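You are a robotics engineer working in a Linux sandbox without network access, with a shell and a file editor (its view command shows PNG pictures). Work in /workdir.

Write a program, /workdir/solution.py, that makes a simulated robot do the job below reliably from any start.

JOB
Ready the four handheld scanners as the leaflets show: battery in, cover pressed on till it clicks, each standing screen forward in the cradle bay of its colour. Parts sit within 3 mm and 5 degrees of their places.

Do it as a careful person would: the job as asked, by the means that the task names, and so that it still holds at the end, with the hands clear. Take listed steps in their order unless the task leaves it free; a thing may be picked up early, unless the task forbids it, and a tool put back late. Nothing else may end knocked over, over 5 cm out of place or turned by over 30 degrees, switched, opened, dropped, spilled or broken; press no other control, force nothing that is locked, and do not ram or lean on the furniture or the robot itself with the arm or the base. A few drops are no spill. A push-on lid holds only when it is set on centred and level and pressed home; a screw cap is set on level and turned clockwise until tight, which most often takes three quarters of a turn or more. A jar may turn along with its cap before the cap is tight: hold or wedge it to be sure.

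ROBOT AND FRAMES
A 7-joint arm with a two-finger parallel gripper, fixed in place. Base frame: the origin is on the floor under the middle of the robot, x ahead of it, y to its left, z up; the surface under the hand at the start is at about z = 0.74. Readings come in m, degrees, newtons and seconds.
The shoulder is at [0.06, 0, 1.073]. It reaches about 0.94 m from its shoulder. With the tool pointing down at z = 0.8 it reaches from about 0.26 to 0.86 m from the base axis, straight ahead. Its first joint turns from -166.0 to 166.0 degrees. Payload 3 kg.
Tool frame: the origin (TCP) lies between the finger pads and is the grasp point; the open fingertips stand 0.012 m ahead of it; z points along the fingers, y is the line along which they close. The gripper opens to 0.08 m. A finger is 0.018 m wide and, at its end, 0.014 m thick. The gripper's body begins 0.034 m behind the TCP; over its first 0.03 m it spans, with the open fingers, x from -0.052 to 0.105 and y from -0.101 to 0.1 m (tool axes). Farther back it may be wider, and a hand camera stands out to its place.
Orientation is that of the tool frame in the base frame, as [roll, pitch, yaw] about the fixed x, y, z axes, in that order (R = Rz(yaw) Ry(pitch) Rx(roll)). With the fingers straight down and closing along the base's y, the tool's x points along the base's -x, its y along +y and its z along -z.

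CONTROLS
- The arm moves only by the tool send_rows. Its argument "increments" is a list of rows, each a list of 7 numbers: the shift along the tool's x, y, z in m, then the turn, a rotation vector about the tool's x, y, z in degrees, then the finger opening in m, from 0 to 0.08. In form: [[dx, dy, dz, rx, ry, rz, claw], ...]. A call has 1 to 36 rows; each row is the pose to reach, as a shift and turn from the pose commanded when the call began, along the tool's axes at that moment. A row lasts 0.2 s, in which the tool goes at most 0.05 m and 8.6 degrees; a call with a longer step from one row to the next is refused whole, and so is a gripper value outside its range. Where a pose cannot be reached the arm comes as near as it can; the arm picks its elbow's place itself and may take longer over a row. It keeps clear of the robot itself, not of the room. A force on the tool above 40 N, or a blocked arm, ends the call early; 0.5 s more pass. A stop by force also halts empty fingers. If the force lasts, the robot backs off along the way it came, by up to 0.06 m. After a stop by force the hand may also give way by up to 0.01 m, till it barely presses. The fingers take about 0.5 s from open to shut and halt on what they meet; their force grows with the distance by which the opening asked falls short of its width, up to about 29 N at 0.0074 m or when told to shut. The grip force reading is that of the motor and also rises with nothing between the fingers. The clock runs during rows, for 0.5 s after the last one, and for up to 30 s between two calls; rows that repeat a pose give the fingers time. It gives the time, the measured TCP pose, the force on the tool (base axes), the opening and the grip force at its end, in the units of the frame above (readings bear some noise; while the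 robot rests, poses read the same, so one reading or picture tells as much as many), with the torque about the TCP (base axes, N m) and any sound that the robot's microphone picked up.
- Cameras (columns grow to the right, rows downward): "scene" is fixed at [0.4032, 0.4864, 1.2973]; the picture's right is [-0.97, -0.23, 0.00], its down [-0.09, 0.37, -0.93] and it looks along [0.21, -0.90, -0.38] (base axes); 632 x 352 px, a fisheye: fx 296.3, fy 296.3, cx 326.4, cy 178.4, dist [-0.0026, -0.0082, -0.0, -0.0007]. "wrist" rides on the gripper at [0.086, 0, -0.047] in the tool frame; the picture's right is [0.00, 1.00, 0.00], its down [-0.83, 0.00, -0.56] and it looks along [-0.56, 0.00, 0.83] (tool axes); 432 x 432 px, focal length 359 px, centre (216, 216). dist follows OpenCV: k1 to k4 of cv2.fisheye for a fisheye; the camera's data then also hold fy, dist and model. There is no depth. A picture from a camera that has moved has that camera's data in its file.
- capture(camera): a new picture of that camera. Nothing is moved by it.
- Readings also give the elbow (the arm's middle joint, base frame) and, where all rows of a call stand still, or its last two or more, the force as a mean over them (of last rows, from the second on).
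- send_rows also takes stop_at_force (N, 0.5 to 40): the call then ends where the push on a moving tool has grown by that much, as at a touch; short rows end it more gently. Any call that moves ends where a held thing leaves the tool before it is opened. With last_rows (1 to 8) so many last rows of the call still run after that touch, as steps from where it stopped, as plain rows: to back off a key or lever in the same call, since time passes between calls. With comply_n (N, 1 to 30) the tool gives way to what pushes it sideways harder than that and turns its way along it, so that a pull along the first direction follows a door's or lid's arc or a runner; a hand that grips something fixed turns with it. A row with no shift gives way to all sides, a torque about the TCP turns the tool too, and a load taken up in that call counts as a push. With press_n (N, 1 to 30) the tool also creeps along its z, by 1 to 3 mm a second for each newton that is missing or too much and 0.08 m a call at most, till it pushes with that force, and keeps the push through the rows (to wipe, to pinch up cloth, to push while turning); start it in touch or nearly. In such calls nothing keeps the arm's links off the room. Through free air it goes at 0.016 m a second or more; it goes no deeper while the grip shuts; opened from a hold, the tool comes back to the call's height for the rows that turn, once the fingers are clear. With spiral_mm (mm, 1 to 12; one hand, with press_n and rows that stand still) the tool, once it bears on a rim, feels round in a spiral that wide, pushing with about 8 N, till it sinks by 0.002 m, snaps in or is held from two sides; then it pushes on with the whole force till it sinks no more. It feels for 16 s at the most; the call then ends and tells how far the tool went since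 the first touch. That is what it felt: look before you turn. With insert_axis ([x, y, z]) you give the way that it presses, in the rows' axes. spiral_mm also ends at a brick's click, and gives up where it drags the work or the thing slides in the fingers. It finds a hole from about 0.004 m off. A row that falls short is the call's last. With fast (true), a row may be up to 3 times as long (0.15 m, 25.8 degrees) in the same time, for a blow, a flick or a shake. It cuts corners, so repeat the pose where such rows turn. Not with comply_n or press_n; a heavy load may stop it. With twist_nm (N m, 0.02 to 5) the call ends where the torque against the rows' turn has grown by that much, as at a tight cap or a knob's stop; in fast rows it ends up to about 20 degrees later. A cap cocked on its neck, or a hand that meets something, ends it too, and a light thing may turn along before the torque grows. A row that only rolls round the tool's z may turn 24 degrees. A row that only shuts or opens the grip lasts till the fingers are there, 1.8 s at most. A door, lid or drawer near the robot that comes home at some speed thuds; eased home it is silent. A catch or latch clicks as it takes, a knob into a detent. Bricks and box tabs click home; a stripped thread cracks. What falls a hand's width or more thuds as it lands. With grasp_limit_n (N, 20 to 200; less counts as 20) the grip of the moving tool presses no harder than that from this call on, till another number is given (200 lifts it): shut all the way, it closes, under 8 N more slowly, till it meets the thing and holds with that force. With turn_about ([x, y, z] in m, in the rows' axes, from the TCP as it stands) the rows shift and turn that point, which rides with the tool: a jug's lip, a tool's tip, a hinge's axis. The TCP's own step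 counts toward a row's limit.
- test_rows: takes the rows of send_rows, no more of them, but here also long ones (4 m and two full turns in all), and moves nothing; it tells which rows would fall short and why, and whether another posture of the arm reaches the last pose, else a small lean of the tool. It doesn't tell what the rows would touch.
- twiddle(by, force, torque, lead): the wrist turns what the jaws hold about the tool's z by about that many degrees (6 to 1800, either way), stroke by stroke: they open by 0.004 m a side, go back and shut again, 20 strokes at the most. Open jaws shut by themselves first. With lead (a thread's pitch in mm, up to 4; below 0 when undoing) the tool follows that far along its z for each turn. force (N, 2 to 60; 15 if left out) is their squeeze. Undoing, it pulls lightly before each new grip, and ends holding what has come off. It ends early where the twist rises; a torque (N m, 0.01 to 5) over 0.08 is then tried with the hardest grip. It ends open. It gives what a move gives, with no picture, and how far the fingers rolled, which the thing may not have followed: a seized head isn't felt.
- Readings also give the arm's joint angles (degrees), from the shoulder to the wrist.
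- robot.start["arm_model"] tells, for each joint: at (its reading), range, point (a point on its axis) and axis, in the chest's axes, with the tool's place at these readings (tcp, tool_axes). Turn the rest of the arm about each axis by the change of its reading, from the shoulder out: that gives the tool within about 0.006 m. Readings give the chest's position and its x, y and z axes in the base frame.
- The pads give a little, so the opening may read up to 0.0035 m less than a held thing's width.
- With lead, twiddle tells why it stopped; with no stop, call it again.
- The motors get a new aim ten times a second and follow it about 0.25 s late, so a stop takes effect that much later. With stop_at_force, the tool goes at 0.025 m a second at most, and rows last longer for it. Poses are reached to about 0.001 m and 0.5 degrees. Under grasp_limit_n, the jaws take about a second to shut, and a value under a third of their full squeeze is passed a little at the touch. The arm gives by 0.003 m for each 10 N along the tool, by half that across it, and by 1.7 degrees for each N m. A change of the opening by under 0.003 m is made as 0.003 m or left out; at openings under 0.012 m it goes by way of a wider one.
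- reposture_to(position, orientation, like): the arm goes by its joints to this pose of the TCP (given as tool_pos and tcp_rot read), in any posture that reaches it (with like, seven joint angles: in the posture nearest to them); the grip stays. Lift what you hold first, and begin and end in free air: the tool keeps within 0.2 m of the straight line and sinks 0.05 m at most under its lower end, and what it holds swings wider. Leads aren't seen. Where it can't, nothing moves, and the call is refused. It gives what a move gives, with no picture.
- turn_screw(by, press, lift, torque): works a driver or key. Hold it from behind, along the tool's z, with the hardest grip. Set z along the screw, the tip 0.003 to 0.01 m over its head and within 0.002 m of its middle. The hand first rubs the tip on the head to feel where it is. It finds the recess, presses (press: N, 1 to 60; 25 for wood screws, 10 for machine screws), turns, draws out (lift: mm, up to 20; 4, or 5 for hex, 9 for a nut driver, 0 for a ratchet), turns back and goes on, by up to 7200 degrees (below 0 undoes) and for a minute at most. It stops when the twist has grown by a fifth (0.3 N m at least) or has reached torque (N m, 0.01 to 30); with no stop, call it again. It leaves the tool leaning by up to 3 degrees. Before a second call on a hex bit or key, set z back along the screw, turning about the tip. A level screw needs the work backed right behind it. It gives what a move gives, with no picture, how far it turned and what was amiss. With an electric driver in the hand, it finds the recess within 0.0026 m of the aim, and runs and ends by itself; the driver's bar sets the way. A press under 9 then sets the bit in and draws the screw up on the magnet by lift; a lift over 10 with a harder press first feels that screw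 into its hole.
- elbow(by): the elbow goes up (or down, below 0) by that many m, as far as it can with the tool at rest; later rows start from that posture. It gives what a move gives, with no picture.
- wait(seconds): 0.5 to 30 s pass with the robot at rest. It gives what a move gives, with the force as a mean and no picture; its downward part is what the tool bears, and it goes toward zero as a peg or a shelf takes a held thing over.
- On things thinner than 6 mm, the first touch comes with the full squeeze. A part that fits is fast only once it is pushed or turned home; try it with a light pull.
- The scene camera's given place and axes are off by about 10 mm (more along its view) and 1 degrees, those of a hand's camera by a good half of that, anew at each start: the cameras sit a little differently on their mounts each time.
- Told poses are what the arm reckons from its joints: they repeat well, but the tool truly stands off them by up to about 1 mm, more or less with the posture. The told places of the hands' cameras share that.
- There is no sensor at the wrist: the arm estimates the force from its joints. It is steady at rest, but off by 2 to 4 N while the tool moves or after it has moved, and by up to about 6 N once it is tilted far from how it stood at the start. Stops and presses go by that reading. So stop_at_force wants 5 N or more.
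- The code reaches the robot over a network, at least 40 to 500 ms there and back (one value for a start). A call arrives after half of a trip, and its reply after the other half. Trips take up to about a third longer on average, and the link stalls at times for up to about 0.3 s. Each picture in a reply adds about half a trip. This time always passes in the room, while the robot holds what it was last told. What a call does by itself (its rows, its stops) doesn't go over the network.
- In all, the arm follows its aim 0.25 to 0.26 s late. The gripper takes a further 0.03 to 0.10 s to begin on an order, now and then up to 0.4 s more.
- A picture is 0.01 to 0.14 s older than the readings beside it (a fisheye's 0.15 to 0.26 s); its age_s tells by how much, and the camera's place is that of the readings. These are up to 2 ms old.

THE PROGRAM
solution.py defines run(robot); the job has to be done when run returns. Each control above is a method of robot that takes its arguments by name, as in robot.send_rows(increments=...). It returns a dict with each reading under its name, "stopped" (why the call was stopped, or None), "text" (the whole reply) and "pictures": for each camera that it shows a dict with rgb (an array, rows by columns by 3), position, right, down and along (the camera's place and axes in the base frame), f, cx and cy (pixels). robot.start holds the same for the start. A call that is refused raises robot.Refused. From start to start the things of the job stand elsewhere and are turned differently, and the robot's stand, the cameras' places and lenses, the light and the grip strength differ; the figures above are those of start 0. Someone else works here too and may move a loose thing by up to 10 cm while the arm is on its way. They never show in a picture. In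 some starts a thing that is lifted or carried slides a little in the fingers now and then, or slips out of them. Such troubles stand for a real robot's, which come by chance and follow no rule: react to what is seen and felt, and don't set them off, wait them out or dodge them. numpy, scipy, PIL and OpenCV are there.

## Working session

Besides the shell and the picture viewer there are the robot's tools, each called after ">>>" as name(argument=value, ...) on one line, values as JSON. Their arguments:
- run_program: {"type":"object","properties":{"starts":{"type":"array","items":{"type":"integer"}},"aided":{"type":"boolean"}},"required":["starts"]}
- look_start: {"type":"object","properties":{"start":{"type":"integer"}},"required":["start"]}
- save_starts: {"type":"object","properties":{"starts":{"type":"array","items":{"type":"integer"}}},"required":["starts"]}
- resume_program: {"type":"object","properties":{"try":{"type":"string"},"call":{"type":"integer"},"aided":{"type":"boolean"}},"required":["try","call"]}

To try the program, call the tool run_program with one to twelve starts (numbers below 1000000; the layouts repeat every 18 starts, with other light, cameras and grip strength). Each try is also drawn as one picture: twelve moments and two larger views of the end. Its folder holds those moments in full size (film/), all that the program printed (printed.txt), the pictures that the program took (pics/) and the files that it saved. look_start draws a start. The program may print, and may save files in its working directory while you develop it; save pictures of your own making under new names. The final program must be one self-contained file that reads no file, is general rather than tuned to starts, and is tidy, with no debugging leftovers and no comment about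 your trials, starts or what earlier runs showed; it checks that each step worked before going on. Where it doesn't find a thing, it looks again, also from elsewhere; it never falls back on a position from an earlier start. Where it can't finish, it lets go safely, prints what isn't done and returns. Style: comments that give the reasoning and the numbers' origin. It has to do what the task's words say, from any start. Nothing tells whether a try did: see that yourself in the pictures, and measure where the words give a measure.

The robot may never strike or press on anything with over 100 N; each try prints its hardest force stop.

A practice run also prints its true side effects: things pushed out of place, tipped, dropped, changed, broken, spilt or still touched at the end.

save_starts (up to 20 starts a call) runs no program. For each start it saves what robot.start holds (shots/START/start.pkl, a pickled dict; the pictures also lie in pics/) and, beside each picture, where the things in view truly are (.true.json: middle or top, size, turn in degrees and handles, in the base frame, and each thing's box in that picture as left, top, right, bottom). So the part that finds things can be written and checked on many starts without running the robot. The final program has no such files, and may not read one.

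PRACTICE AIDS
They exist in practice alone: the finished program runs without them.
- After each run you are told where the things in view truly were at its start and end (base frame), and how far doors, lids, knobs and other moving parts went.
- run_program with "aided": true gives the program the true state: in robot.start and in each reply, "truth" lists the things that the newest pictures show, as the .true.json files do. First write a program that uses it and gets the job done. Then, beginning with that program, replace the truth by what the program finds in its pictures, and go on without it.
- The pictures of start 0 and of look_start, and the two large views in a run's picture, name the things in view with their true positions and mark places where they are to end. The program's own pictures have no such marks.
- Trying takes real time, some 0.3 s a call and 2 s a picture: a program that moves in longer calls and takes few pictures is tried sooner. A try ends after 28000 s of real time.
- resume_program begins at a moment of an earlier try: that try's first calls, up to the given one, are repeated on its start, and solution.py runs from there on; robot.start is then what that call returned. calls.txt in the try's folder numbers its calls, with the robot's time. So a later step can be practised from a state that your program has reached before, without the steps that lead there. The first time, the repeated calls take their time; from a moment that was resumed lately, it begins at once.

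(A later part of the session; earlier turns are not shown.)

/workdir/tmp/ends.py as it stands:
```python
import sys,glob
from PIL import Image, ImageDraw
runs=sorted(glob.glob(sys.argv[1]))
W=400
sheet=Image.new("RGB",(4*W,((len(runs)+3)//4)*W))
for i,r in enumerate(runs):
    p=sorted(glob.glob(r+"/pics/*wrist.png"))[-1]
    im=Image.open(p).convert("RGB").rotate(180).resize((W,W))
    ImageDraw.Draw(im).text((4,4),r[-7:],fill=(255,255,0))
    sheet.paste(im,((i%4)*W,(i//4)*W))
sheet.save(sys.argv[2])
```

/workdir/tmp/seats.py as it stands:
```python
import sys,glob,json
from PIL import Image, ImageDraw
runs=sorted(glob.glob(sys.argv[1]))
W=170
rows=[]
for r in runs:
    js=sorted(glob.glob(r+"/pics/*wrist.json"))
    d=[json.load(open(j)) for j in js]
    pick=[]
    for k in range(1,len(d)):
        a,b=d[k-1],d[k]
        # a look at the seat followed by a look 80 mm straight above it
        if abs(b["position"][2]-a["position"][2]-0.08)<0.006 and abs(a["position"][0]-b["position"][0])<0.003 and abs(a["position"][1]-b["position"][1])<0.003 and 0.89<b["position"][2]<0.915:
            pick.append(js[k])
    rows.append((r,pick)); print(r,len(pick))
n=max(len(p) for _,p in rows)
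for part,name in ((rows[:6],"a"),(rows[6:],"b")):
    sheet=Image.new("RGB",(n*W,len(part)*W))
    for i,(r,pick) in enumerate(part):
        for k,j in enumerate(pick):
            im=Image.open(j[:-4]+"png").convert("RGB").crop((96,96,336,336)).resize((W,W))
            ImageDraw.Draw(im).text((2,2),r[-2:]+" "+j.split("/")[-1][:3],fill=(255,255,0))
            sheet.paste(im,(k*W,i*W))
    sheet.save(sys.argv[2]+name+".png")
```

View /workdir/tmp/ends043.png

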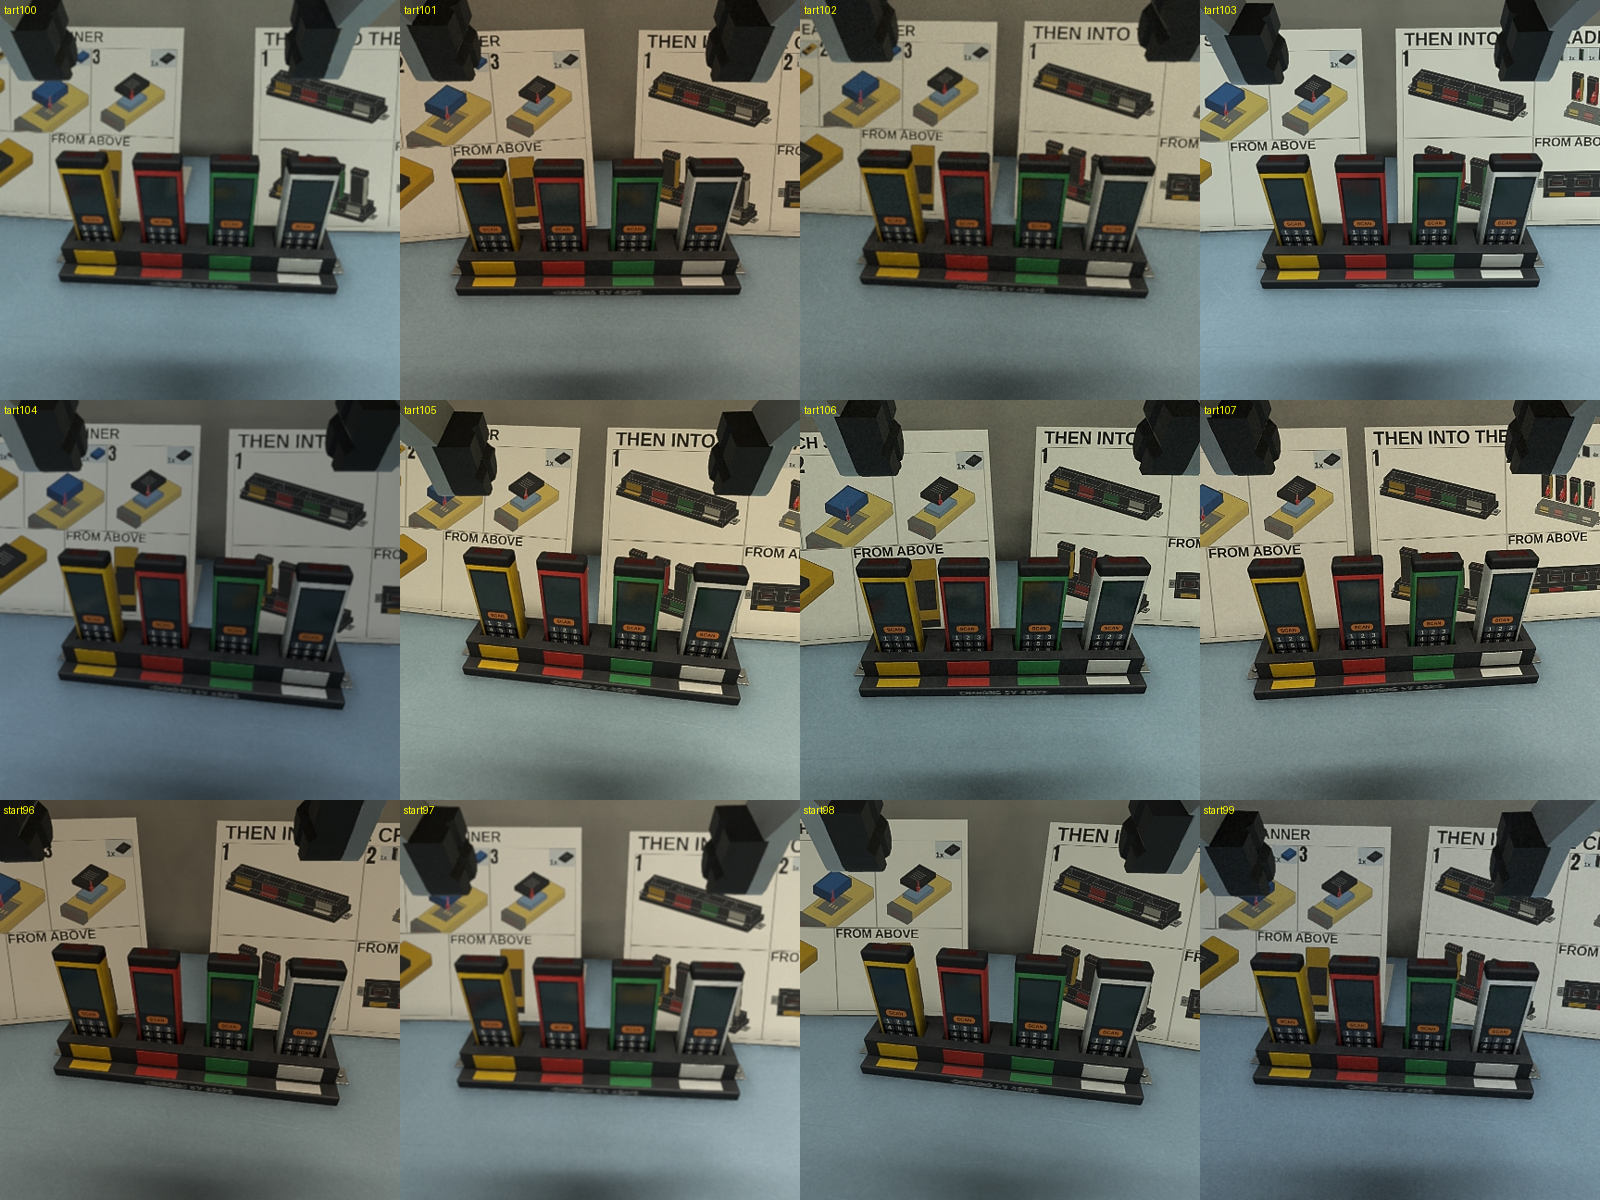

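View /workdir/tmp/seats043a.png

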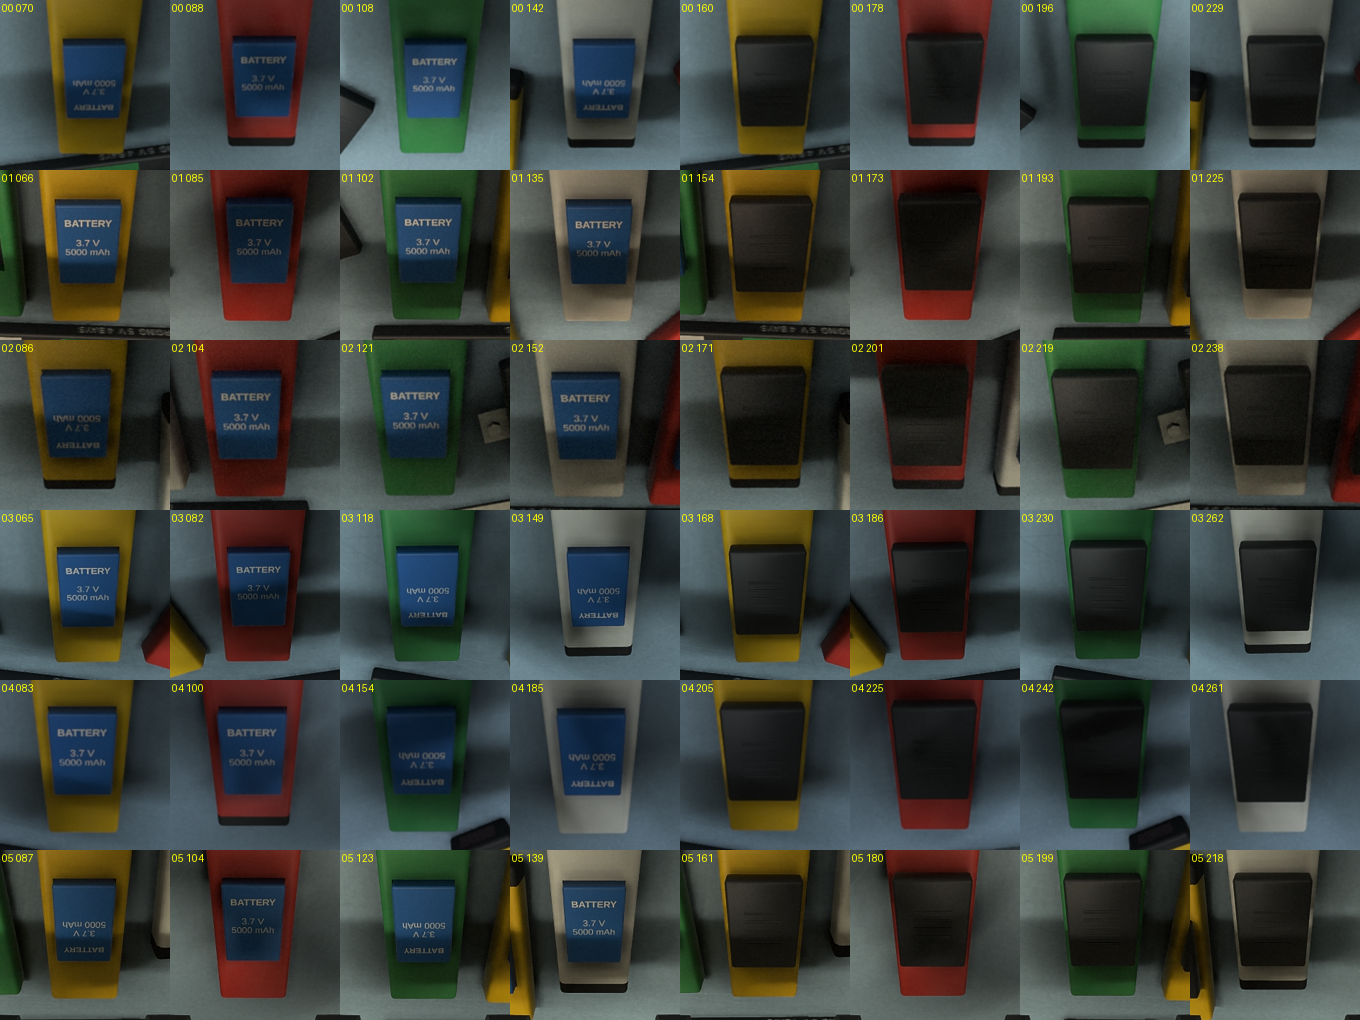

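View /workdir/tmp/seats043b.png

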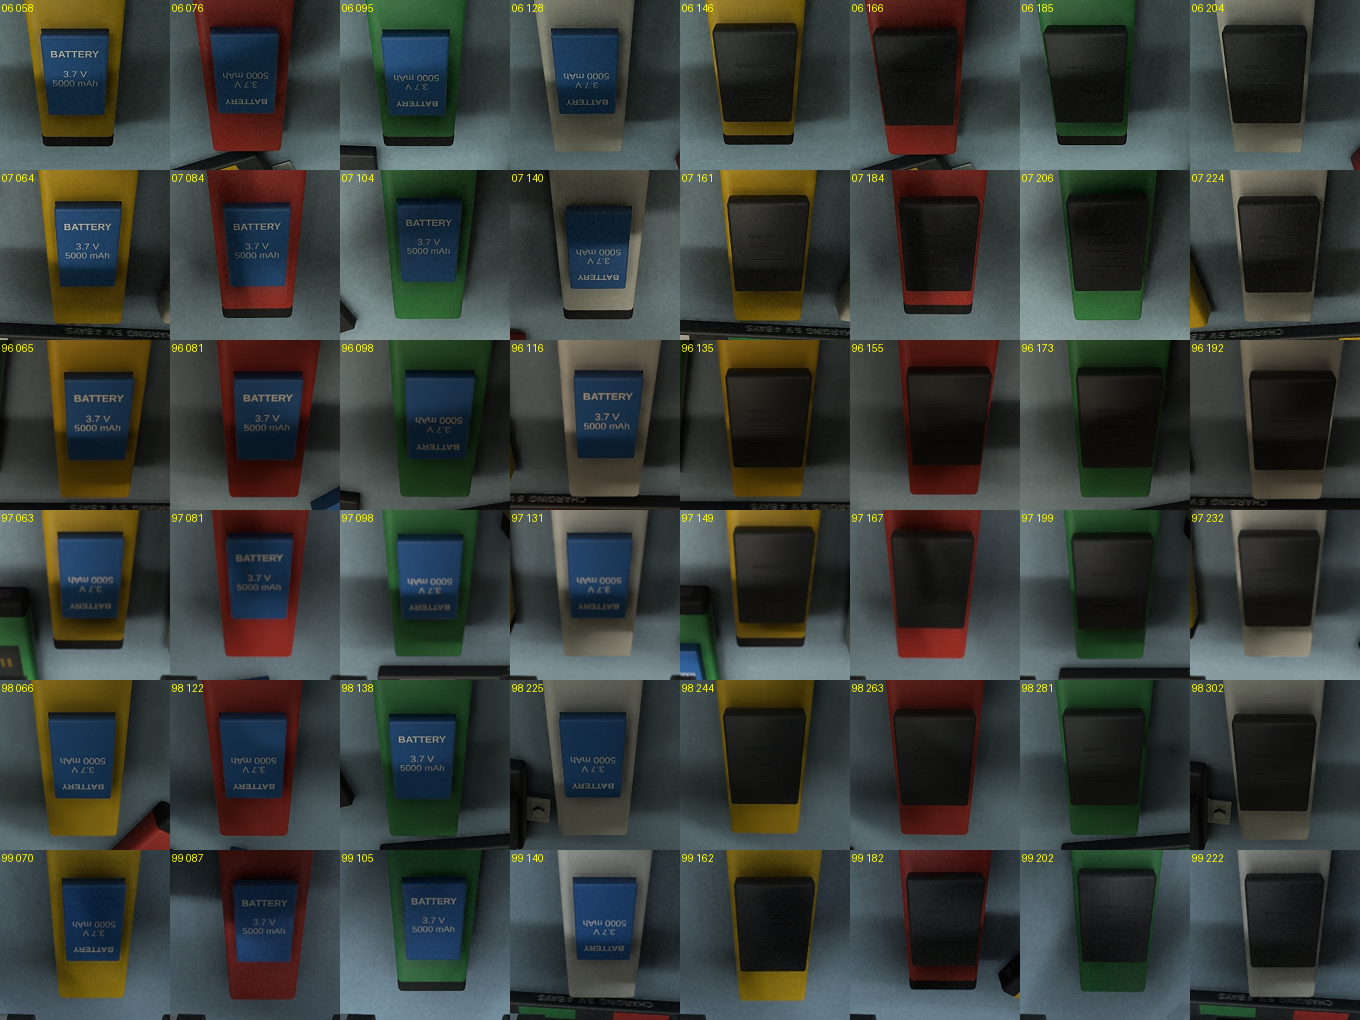

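```bash
cd /workdir && sed -n 1,140p solution.py; grep -n -i "either\|end for end\|way round\|symmetr" solution.py
```

```text
"""Ready four handheld scanners: battery in, cover clicked on, upright in the bay of their colour.

All seeing is done with the wrist camera. Things are found by their colour and then measured by
fitting their known outlines to the picture's edges. Lengths are in m, angles in degrees.
"""
from collections import Counter, namedtuple
from contextlib import suppress
from functools import cached_property, partial
from itertools import product

import cv2
import numpy as np
from scipy.ndimage import gaussian_filter1d, minimum_filter1d
from scipy.optimize import linear_sum_assignment
from scipy.spatial.transform import Rotation

# ------------------------------------------------------------------------------------ geometry

X, Y, Z = np.eye(3)


def frame(place=(0, 0, 0), turn=(0, 0, 0)):
    """The 4 x 4 pose with this origin and this rotation vector."""
    pose = np.eye(4)
    pose[:3, :3] = cv2.Rodrigues(np.radians(np.array(turn, float)))[0]
    pose[:3, 3] = place
    return pose


def twist_of(pose):
    return np.r_[pose[:3, 3], Rotation.from_matrix(pose[:3, :3]).as_rotvec(degrees=True)]


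def inv(pose):
    return np.linalg.inv(pose)


def carry(pose, points):
    return points @ pose[:3, :3].T + pose[:3, 3]


def bearing(vector):
    return np.degrees(np.arctan2(vector[1], vector[0]))


def angle(u, v):
    return np.degrees(np.arccos(np.clip(u @ v, -1, 1)))


def wrap(degrees, low=-180):
    return (degrees - low) % 360 + low


def gap(a, b):
    """How far apart the origins of two poses are."""
    return np.linalg.norm(a[:3, 3] - b[:3, 3])


def ramp(value, zero, one):
    return np.clip((value - zero) / (one - zero), 0, 1)


def grid(*axes):
    return np.array(list(product(*axes)), float)


def nudge(pose, twist, axes):
    """The pose shifted along and turned about the given axes, round its own origin."""
    moved = frame(turn=axes @ twist[3:]) @ pose
    moved[:3, 3] = pose[:3, 3] + axes @ twist[:3]
    return moved


def box_distance(points, box):
    """Distance of each point from a box (pose, half sizes); below zero inside it."""
    beyond = np.abs(carry(inv(box[0]), points)) - box[1]
    return np.linalg.norm(np.maximum(beyond, 0), axis=1) + np.minimum(beyond.max(1), 0)


def first_hit(eye, points, boxes):
    """How far along the way from the eye to each point a box is met; 1 is at the point."""
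    share = np.full(len(points), np.inf)
    for pose, half in boxes:
        back = inv(pose)
        start = carry(back, eye)
        way = carry(back, points) - start + 1e-12
        low, high = (-half - start) / way, (half - start) / way
        enter, leave = np.minimum(low, high).max(1), np.maximum(low, high).min(1)
        share = np.where((enter < leave) & (leave > 0), np.minimum(enter, share), share)
    return share


def hidden(eye, points, boxes):
    """Which points are behind or in one of the boxes, seen from the eye."""
    return first_hit(eye, points, boxes) < 1


def shell(half, spacing):
    """Points on the faces of a box with these half sizes."""
    points = grid(*(np.linspace(-h, h, int(2 * h / spacing) + 2) for h in half))
    return points[np.isclose(np.abs(points), half).any(1)]


def skin(boxes, spacing):
    return np.concatenate([carry(pose, shell(half, spacing)) for pose, half in boxes])


# -------------------------------------------------------------------------------------- things
# The sizes were measured on the things themselves, by fitting these outlines to close pictures
# from several sides. A thing's origin is its middle. A scanner's x points to its black head and
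# its z out of its back, where the battery goes.

COLOURS = ("yellow", "red", "green", "white")
PAINT_OF = {"battery": "blue", "cover": "black", "cradle": "light"}
HALF = {"scanner": np.array([0.0748, 0.0277, 0.012]),
        "battery": np.array([0.029, 0.019, 0.0085]),
        "cover": np.array([0.033, 0.023, 0.0065])}
ROUNDING = {"scanner": 0.0038, "battery": 0.002, "cover": 0.0024}
HEAD_X = 0.062                                   # where the black head begins
WELL_X, WELL_HALF = 0.0037, (0.02975, 0.01975)   # the battery well: 0.75 mm of play a side
GLASS_X, GLASS_HALF = -0.007, (0.0635, 0.0235)   # screen and keys, on the front
# The battery stands 9 mm proud of its 8 mm deep well; the cover sits over it on the back.
SEAT = {"battery": frame((WELL_X, 0, 0.0125)), "cover": frame((WELL_X, 0, 0.0185))}
# The cradle's origin is on the table under the middle of its row of bays; x points to its rear.
BAYS_Y = (0.132, 0.044, -0.044, -0.132)
BAY_FLOOR = 0.016
CRADLE_BOXES = [(frame((0, 0, 0.023)), np.array([0.030, 0.176, 0.023])),
                (frame((-0.0085, 0, 0.008)), np.array([0.041, 0.182, 0.008])),
                (frame((0, 0, 0.004)), np.array([0.014, 0.205, 0.004]))]   # the bolted tabs
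FLAT_LABEL, UPRIGHT_LABEL = (-0.0393, 0, 0.0161), (-0.0302, 0, 0.0313)

# An outline is an array of edge points. An edge between two faces (normals a and b) counts only
# where it is a silhouette. A painted edge lies on face a, and b leads out of the colour.
EDGE = np.dtype([("at", float, 3), ("along", float, 3), ("a", float, 3), ("b", float, 3),
                 ("radius", float), ("painted", bool), ("colour", "U6")])


def edge(middle, half_way, a, b, colour, radius=0.0, painted=False):
    """Points about 4 mm apart on the edge that runs half_way to either side of the middle."""
    length = np.linalg.norm(half_way)
139:    """Points about 4 mm apart on the edge that runs half_way to either side of the middle."""
436:        Or else a scanner that is shifted along itself, or taken end for end, would seem to fit.
482:        # 2.5 mm to either side of the edge spans the steps between the shifts.
559:    # A scanner's widest patch of colour is its tail; the small parts look alike end for end.
646:SWING = 102           # to either side; farther round, the arm would meet the robot's own body
1032:        # More than 0.6 m to either side, the map ends at the table's edge.
1180:        # Many edges still fit where a thing is shifted along itself, turned over or end for end.
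1340:        """The aim that seats a part, held like this, on the scanner, either end forward."""
```

>>> run_program(starts=[108,109,110,111,112,113,114,115,116,117,118,119])

```text
start 108: the program ran to its end; ended at 527 s after 317 calls; force stops 0; side effects: none; picture: runs/044_start108/film.png
truly, at the start (base frame, m): yellow handheld scanner middle [0.513, 0.062, 0.752], turned -88.0 degrees; blue battery middle [0.507, 0.487, 0.748], turned -6.0 degrees; red handheld scanner middle [0.691, 0.319, 0.752], turned 150.0 degrees; blue battery middle [0.664, 0.45, 0.748], turned 92.0 degrees; green handheld scanner middle [0.628, -0.019, 0.752], turned 87.0 degrees; blue battery middle [0.47, 0.343, 0.748], turned 150.0 degrees; white handheld scanner middle [0.586, 0.15, 0.752], turned 84.0 degrees; blue battery middle [0.574, 0.396, 0.748], turned 175.0 degrees; black battery cover middle [0.429, -0.211, 0.746], turned 28.0 degrees; black battery cover middle [0.609, -0.221, 0.746], turned -104.0 degrees; black battery cover middle [0.557, -0.125, 0.746], turned -132.0 degrees; black battery cover middle [0.767, -0.279, 0.746], turned -38.0 degrees
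truly, at the end (base frame, m): yellow handheld scanner middle [0.781, 0.232, 0.831], turned 90.0 degrees; red handheld scanner middle [0.78, 0.144, 0.831], turned 90.0 degrees; green handheld scanner middle [0.78, 0.056, 0.831], turned 90.0 degrees; white handheld scanner middle [0.78, -0.032, 0.831], turned 90.0 degrees; black battery cover middle [0.799, 0.232, 0.835], turned -90.0 degrees; black battery cover middle [0.799, -0.032, 0.835], turned -90.0 degrees
Setback: the fingers did not get the battery.

start 109: the program ran to its end; ended at 613 s after 335 calls; force stops 0; side effects: none; picture: runs/044_start109/film.png
truly, at the start (base frame, m): yellow handheld scanner middle [0.593, -0.097, 0.752], turned 91.0 degrees; blue battery middle [0.48, 0.348, 0.748], turned -165.0 degrees; red handheld scanner middle [0.65, 0.147, 0.752], turned -98.0 degrees; blue battery middle [0.473, 0.1, 0.748], turned 12.0 degrees; green handheld scanner middle [0.567, -0.214, 0.752], turned 103.0 degrees; blue battery middle [0.795, 0.23, 0.748], turned -29.0 degrees; white handheld scanner middle [0.53, -0.01, 0.752], turned -81.0 degrees; blue battery middle [0.626, 0.383, 0.748], turned -125.0 degrees; black battery cover middle [0.592, -0.48, 0.746], turned 96.0 degrees; black battery cover middle [0.533, -0.371, 0.746], turned -6.0 degrees; black battery cover middle [0.73, -0.318, 0.746], turned -152.0 degrees; black battery cover middle [0.715, -0.502, 0.746], turned -47.0 degrees
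truly, at the end (base frame, m): yellow handheld scanner middle [0.781, 0.082, 0.831], turned 90.0 degrees; red handheld scanner middle [0.781, -0.007, 0.831], turned 90.0 degrees; green handheld scanner middle [0.78, -0.095, 0.831], turned 90.0 degrees; white handheld scanner middle [0.78, -0.182, 0.831], turned 90.0 degrees; black battery cover middle [0.799, -0.095, 0.835], turned -90.0 degrees; black battery cover middle [0.798, -0.182, 0.835], turned 90.0 degrees
Setback: the green scanner slipped out of the fingers.

start 110: the program ran to its end; ended at 688 s after 331 calls; force stops 0; side effects: none; picture: runs/044_start110/film.png
truly, at the start (base frame, m): yellow handheld scanner middle [0.327, 0.386, 0.752], turned -168.0 degrees; blue battery middle [0.126, 0.795, 0.748], turned 146.0 degrees; red handheld scanner middle [0.237, 0.565, 0.752], turned 146.0 degrees; blue battery middle [0.059, 0.701, 0.748], turned -145.0 degrees; green handheld scanner middle [0.455, 0.229, 0.752], turned 93.0 degrees; blue battery middle [0.193, 0.686, 0.748], turned -146.0 degrees; white handheld scanner middle [0.36, 0.658, 0.752], turned 54.0 degrees; blue battery middle [0.214, 0.765, 0.748], turned 69.0 degrees; black battery cover middle [0.657, 0.374, 0.746], turned 133.0 degrees; black battery cover middle [0.745, 0.207, 0.746], turned 129.0 degrees; black battery cover middle [0.567, 0.471, 0.746], turned 26.0 degrees; black battery cover middle [0.732, 0.33, 0.746], turned 74.0 degrees
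truly, at the end (base frame, m): yellow handheld scanner middle [0.457, 0.716, 0.831], turned 135.0 degrees; red handheld scanner middle [0.52, 0.654, 0.831], turned 135.0 degrees; green handheld scanner middle [0.582, 0.592, 0.831], turned 135.0 degrees; white handheld scanner middle [0.645, 0.53, 0.831], turned 135.0 degrees; black battery cover middle [0.47, 0.729, 0.835], turned 135.0 degrees; black battery cover middle [0.658, 0.543, 0.835], turned 135.0 degrees
Setback: the green scanner slipped out of the fingers.
Setback: the arm does not get to its aim.

start 111: the program ran to its end; ended at 483 s after 296 calls; force stops 0; side effects: none; picture: runs/044_start111/film.png
truly, at the start (base frame, m): yellow handheld scanner middle [0.468, -0.126, 0.752], turned -167.0 degrees; blue battery middle [0.728, 0.393, 0.748], turned -173.0 degrees; red handheld scanner middle [0.449, 0.383, 0.752], turned 112.0 degrees; blue battery middle [0.715, 0.524, 0.748], turned 150.0 degrees; green handheld scanner middle [0.636, 0.008, 0.752], turned 90.0 degrees; blue battery middle [0.513, 0.521, 0.748], turned 179.0 degrees; white handheld scanner middle [0.608, 0.127, 0.752], turned -2.0 degrees; blue battery middle [0.566, 0.336, 0.748], turned 1.0 degrees; black battery cover middle [0.679, -0.091, 0.746], turned 153.0 degrees; black battery cover middle [0.686, -0.288, 0.746], turned 13.0 degrees; black battery cover middle [0.503, 0.046, 0.746], turned 136.0 degrees; black battery cover middle [0.775, -0.167, 0.746], turned -91.0 degrees
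truly, at the end (base frame, m): yellow handheld scanner middle [0.78, 0.282, 0.831], turned 90.0 degrees; red handheld scanner middle [0.78, 0.194, 0.831], turned 90.0 degrees; green handheld scanner middle [0.78, 0.105, 0.831], turned 90.0 degrees; white handheld scanner middle [0.78, 0.018, 0.831], turned 90.0 degrees; black battery cover middle [0.799, 0.194, 0.835], turned 90.0 degrees; black battery cover middle [0.798, 0.105, 0.835], turned 90.0 degrees; black battery cover middle [0.798, 0.282, 0.835], turned 90.0 degrees; black battery cover middle [0.798, 0.018, 0.835], turned 90.0 degrees

start 112: the program ran to its end; ended at 536 s after 274 calls; force stops 0; side effects: none; picture: runs/044_start112/film.png
truly, at the start (base frame, m): yellow handheld scanner middle [0.543, 0.414, 0.752], turned 112.0 degrees; blue battery middle [0.346, 0.575, 0.748], turned -80.0 degrees; red handheld scanner middle [0.38, 0.738, 0.752], turned -25.0 degrees; blue battery middle [0.288, 0.424, 0.748], turned 160.0 degrees; green handheld scanner middle [0.713, 0.323, 0.752], turned 124.0 degrees; blue battery middle [0.252, 0.654, 0.748], turned 156.0 degrees; white handheld scanner middle [0.433, 0.524, 0.752], turned 151.0 degrees; blue battery middle [0.167, 0.725, 0.748], turned 19.0 degrees; black battery cover middle [0.421, 0.234, 0.746], turned 88.0 degrees; black battery cover middle [0.646, 0.21, 0.746], turned 45.0 degrees; black battery cover middle [0.372, 0.326, 0.746], turned 45.0 degrees; black battery cover middle [0.816, 0.16, 0.746], turned 56.0 degrees
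truly, at the end (base frame, m): yellow handheld scanner middle [0.494, 0.68, 0.831], turned 135.0 degrees; red handheld scanner middle [0.556, 0.617, 0.831], turned 135.0 degrees; green handheld scanner middle [0.618, 0.555, 0.831], turned 135.0 degrees; white handheld scanner middle [0.681, 0.493, 0.831], turned 135.0 degrees; black battery cover middle [0.631, 0.568, 0.835], turned 135.0 degrees; black battery cover middle [0.694, 0.507, 0.835], turned -45.0 degrees
Setback: the fingers did not get the cover.

start 113: the program ran to its end; ended at 620 s after 322 calls; force stops 0; side effects: none; picture: runs/044_start113/film.png
truly, at the start (base frame, m): yellow handheld scanner middle [0.416, 0.431, 0.752], turned 143.0 degrees; blue battery middle [0.251, 0.611, 0.748], turned 151.0 degrees; red handheld scanner middle [0.332, 0.577, 0.752], turned -52.0 degrees; blue battery middle [0.088, 0.685, 0.748], turned -177.0 degrees; green handheld scanner middle [0.62, 0.398, 0.752], turned -64.0 degrees; blue battery middle [0.216, 0.818, 0.748], turned 85.0 degrees; white handheld scanner middle [0.407, 0.54, 0.752], turned 135.0 degrees; blue battery middle [0.311, 0.706, 0.748], turned -34.0 degrees; black battery cover middle [0.713, 0.319, 0.746], turned 54.0 degrees; black battery cover middle [0.799, 0.245, 0.746], turned 133.0 degrees; black battery cover middle [0.805, 0.395, 0.746], turned -130.0 degrees; black battery cover middle [0.618, 0.129, 0.746], turned -15.0 degrees
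truly, at the end (base frame, m): yellow handheld scanner middle [0.459, 0.716, 0.831], turned 135.0 degrees; red handheld scanner middle [0.521, 0.653, 0.831], turned 135.0 degrees; green handheld scanner middle [0.583, 0.591, 0.831], turned 135.0 degrees; white handheld scanner middle [0.645, 0.529, 0.831], turned 135.0 degrees; black battery cover middle [0.534, 0.666, 0.835], turned -45.0 degrees; black battery cover middle [0.597, 0.604, 0.835], turned -45.0 degrees; black battery cover middle [0.472, 0.729, 0.835], turned -45.0 degrees

start 114: the program ran to its end; ended at 482 s after 280 calls; force stops 0; side effects: none; picture: runs/044_start114/film.png
truly, at the start (base frame, m): yellow handheld scanner middle [0.624, 0.066, 0.752], turned 91.0 degrees; blue battery middle [0.498, 0.069, 0.748], turned 159.0 degrees; red handheld scanner middle [0.464, 0.287, 0.752], turned 95.0 degrees; blue battery middle [0.475, 0.199, 0.748], turned 71.0 degrees; green handheld scanner middle [0.611, -0.026, 0.752], turned 76.0 degrees; blue battery middle [0.572, 0.376, 0.748], turned -42.0 degrees; white handheld scanner middle [0.633, 0.167, 0.752], turned 91.0 degrees; blue battery middle [0.532, 0.473, 0.748], turned -174.0 degrees; black battery cover middle [0.512, -0.188, 0.746], turned -56.0 degrees; black battery cover middle [0.606, -0.15, 0.746], turned 3.0 degrees; black battery cover middle [0.693, -0.349, 0.746], turned 166.0 degrees; black battery cover middle [0.693, -0.153, 0.746], turned 155.0 degrees
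truly, at the end (base frame, m): yellow handheld scanner middle [0.781, 0.232, 0.831], turned 90.0 degrees; red handheld scanner middle [0.78, 0.145, 0.831], turned 90.0 degrees; green handheld scanner middle [0.78, 0.057, 0.831], turned 90.0 degrees; white handheld scanner middle [0.78, -0.032, 0.831], turned 90.0 degrees; black battery cover middle [0.799, 0.232, 0.835], turned -90.0 degrees; black battery cover middle [0.798, 0.145, 0.835], turned 90.0 degrees
Setback: the fingers did not get the cover.

start 115: the program ran to its end; ended at 514 s after 302 calls; force stops 0; side effects: none; picture: runs/044_start115/film.png
truly, at the start (base frame, m): yellow handheld scanner middle [0.441, 0.359, 0.752], turned -44.0 degrees; blue battery middle [0.269, 0.739, 0.748], turned -52.0 degrees; red handheld scanner middle [0.321, 0.598, 0.752], turned -155.0 degrees; blue battery middle [0.164, 0.683, 0.748], turned -150.0 degrees; green handheld scanner middle [0.567, 0.381, 0.752], turned 135.0 degrees; blue battery middle [0.271, 0.501, 0.748], turned 39.0 degrees; white handheld scanner middle [0.386, 0.435, 0.752], turned 141.0 degrees; blue battery middle [0.24, 0.815, 0.748], turned 62.0 degrees; black battery cover middle [0.574, 0.251, 0.746], turned -14.0 degrees; black battery cover middle [0.495, 0.16, 0.746], turned 133.0 degrees; black battery cover middle [0.747, 0.381, 0.746], turned -14.0 degrees; black battery cover middle [0.834, 0.289, 0.746], turned 59.0 degrees
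truly, at the end (base frame, m): yellow handheld scanner middle [0.494, 0.681, 0.831], turned 135.0 degrees; red handheld scanner middle [0.556, 0.619, 0.831], turned 135.0 degrees; green handheld scanner middle [0.618, 0.557, 0.831], turned 135.0 degrees; white handheld scanner middle [0.68, 0.494, 0.831], turned 135.0 degrees; black battery cover middle [0.569, 0.632, 0.835], turned -45.0 degrees; black battery cover middle [0.507, 0.694, 0.835], turned -45.0 degrees; black battery cover middle [0.631, 0.57, 0.835], turned -45.0 degrees; black battery cover middle [0.693, 0.507, 0.835], turned 135.0 degrees

start 116: the program ran to its end; ended at 537 s after 273 calls; force stops 0; side effects: none; picture: runs/044_start116/film.png
truly, at the start (base frame, m): yellow handheld scanner middle [0.534, 0.12, 0.752], turned 121.0 degrees; blue battery middle [0.572, 0.323, 0.748], turned 152.0 degrees; red handheld scanner middle [0.62, 0.232, 0.752], turned 90.0 degrees; blue battery middle [0.43, 0.246, 0.748], turned -127.0 degrees; green handheld scanner middle [0.626, -0.023, 0.752], turned 82.0 degrees; blue battery middle [0.504, 0.476, 0.748], turned -88.0 degrees; white handheld scanner middle [0.707, 0.327, 0.752], turned 98.0 degrees; blue battery middle [0.598, 0.419, 0.748], turned -161.0 degrees; black battery cover middle [0.518, -0.142, 0.746], turned 11.0 degrees; black battery cover middle [0.528, -0.238, 0.746], turned -18.0 degrees; black battery cover middle [0.639, -0.114, 0.746], turned -81.0 degrees; black battery cover middle [0.696, -0.215, 0.746], turned 9.0 degrees
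truly, at the end (base frame, m): yellow handheld scanner middle [0.78, 0.232, 0.831], turned 90.0 degrees; red handheld scanner middle [0.78, 0.143, 0.831], turned 90.0 degrees; green handheld scanner middle [0.78, 0.055, 0.831], turned 90.0 degrees; white handheld scanner middle [0.78, -0.032, 0.831], turned 90.0 degrees; black battery cover middle [0.799, 0.232, 0.835], turned 90.0 degrees; black battery cover middle [0.798, -0.032, 0.835], turned 90.0 degrees
Setback: the fingers did not get the battery.

start 117: the program ran to its end; ended at 515 s after 271 calls; force stops 0; side effects: none; picture: runs/044_start117/film.png
truly, at the start (base frame, m): yellow handheld scanner middle [0.616, 0.34, 0.752], turned 151.0 degrees; blue battery middle [0.41, 0.346, 0.748], turned 27.0 degrees; red handheld scanner middle [0.535, 0.206, 0.752], turned -85.0 degrees; blue battery middle [0.689, 0.192, 0.748], turned -147.0 degrees; green handheld scanner middle [0.499, -0.084, 0.752], turned -152.0 degrees; blue battery middle [0.742, 0.522, 0.748], turned 7.0 degrees; white handheld scanner middle [0.634, 0.047, 0.752], turned 95.0 degrees; blue battery middle [0.772, 0.312, 0.748], turned 143.0 degrees; black battery cover middle [0.615, -0.331, 0.746], turned 160.0 degrees; black battery cover middle [0.511, -0.332, 0.746], turned -171.0 degrees; black battery cover middle [0.704, -0.213, 0.746], turned -36.0 degrees; black battery cover middle [0.722, -0.378, 0.746], turned -143.0 degrees
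truly, at the end (base frame, m): yellow handheld scanner middle [0.78, 0.181, 0.831], turned 90.0 degrees; red handheld scanner middle [0.78, 0.094, 0.831], turned 90.0 degrees; green handheld scanner middle [0.78, 0.006, 0.831], turned 90.0 degrees; white handheld scanner middle [0.78, -0.082, 0.831], turned 90.0 degrees; black battery cover middle [0.799, 0.181, 0.835], turned -90.0 degrees

start 118: the program ran to its end; ended at 599 s after 326 calls; force stops 0; side effects: none; picture: runs/044_start118/film.png
truly, at the start (base frame, m): yellow handheld scanner middle [0.633, 0.006, 0.752], turned 79.0 degrees; blue battery middle [0.681, 0.33, 0.748], turned 87.0 degrees; red handheld scanner middle [0.566, 0.238, 0.752], turned -24.0 degrees; blue battery middle [0.786, 0.394, 0.748], turned -33.0 degrees; green handheld scanner middle [0.685, -0.295, 0.752], turned 0.0 degrees; blue battery middle [0.449, 0.329, 0.748], turned -119.0 degrees; white handheld scanner middle [0.551, 0.106, 0.752], turned -88.0 degrees; blue battery middle [0.644, 0.486, 0.748], turned 85.0 degrees; black battery cover middle [0.479, -0.024, 0.746], turned -79.0 degrees; black battery cover middle [0.599, -0.344, 0.746], turned 145.0 degrees; black battery cover middle [0.788, -0.252, 0.746], turned -137.0 degrees; black battery cover middle [0.482, -0.111, 0.746], turned -11.0 degrees
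truly, at the end (base frame, m): yellow handheld scanner middle [0.781, 0.181, 0.831], turned 90.0 degrees; red handheld scanner middle [0.78, 0.094, 0.831], turned 90.0 degrees; green handheld scanner middle [0.78, 0.005, 0.831], turned 90.0 degrees; white handheld scanner middle [0.781, -0.082, 0.831], turned 90.0 degrees; black battery cover middle [0.799, 0.181, 0.835], turned -90.0 degrees
Setback: the fingers did not get the battery.

start 119: the program ran to its end; ended at 502 s after 306 calls; force stops 0; side effects: none; picture: runs/044_start119/film.png
truly, at the start (base frame, m): yellow handheld scanner middle [0.627, -0.052, 0.752], turned 93.0 degrees; blue battery middle [0.447, 0.206, 0.748], turned -175.0 degrees; red handheld scanner middle [0.593, 0.164, 0.752], turned 56.0 degrees; blue battery middle [0.762, 0.326, 0.748], turned 179.0 degrees; green handheld scanner middle [0.624, -0.128, 0.752], turned 89.0 degrees; blue battery middle [0.688, 0.353, 0.748], turned 113.0 degrees; white handheld scanner middle [0.512, 0.055, 0.752], turned 89.0 degrees; blue battery middle [0.443, 0.336, 0.748], turned 99.0 degrees; black battery cover middle [0.615, -0.209, 0.746], turned 109.0 degrees; black battery cover middle [0.48, -0.341, 0.746], turned -155.0 degrees; black battery cover middle [0.754, -0.284, 0.746], turned 67.0 degrees; black battery cover middle [0.708, -0.4, 0.746], turned 16.0 degrees
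truly, at the end (base frame, m): yellow handheld scanner middle [0.78, 0.132, 0.831], turned 90.0 degrees; red handheld scanner middle [0.78, 0.044, 0.831], turned 90.0 degrees; green handheld scanner middle [0.78, -0.044, 0.831], turned 90.0 degrees; white handheld scanner middle [0.78, -0.133, 0.831], turned 90.0 degrees
Setback: the fingers did not get the battery.
```

```bash
cd /workdir && python3 tmp/ends.py 'runs/044_*' tmp/ends044.png; python3 tmp/seats.py 'runs/044_*' tmp/seats044; for s in 109 110; do echo == $s; cat runs/044_start$s/printed.txt; grep -n -i "thud\|click\|left\|slip" runs/044_start$s/calls.txt | head -30; done; ls runs/044_start110 runs/044_start110/film
```

```text
runs/044_start108 8
runs/044_start109 8
runs/044_start110 8
runs/044_start111 8
runs/044_start112 8
runs/044_start113 8
runs/044_start114 8
runs/044_start115 8
runs/044_start116 8
runs/044_start117 8
runs/044_start118 8
runs/044_start119 8
== 109
Setback: the green scanner slipped out of the fingers.
== 110
Setback: the green scanner slipped out of the fingers.
Setback: the arm does not get to its aim.
runs/044_start110:
calls.txt
film
film.png
pics
printed.txt
solution.py

runs/044_start110/film:
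00_0s.png
01_30s.png
02_74s.png
03_102s.png
04_129s.png
05_162s.png
06_220s.png
07_276s.png
08_345s.png
09_432s.png
10_566s.png
11_688s.png
```

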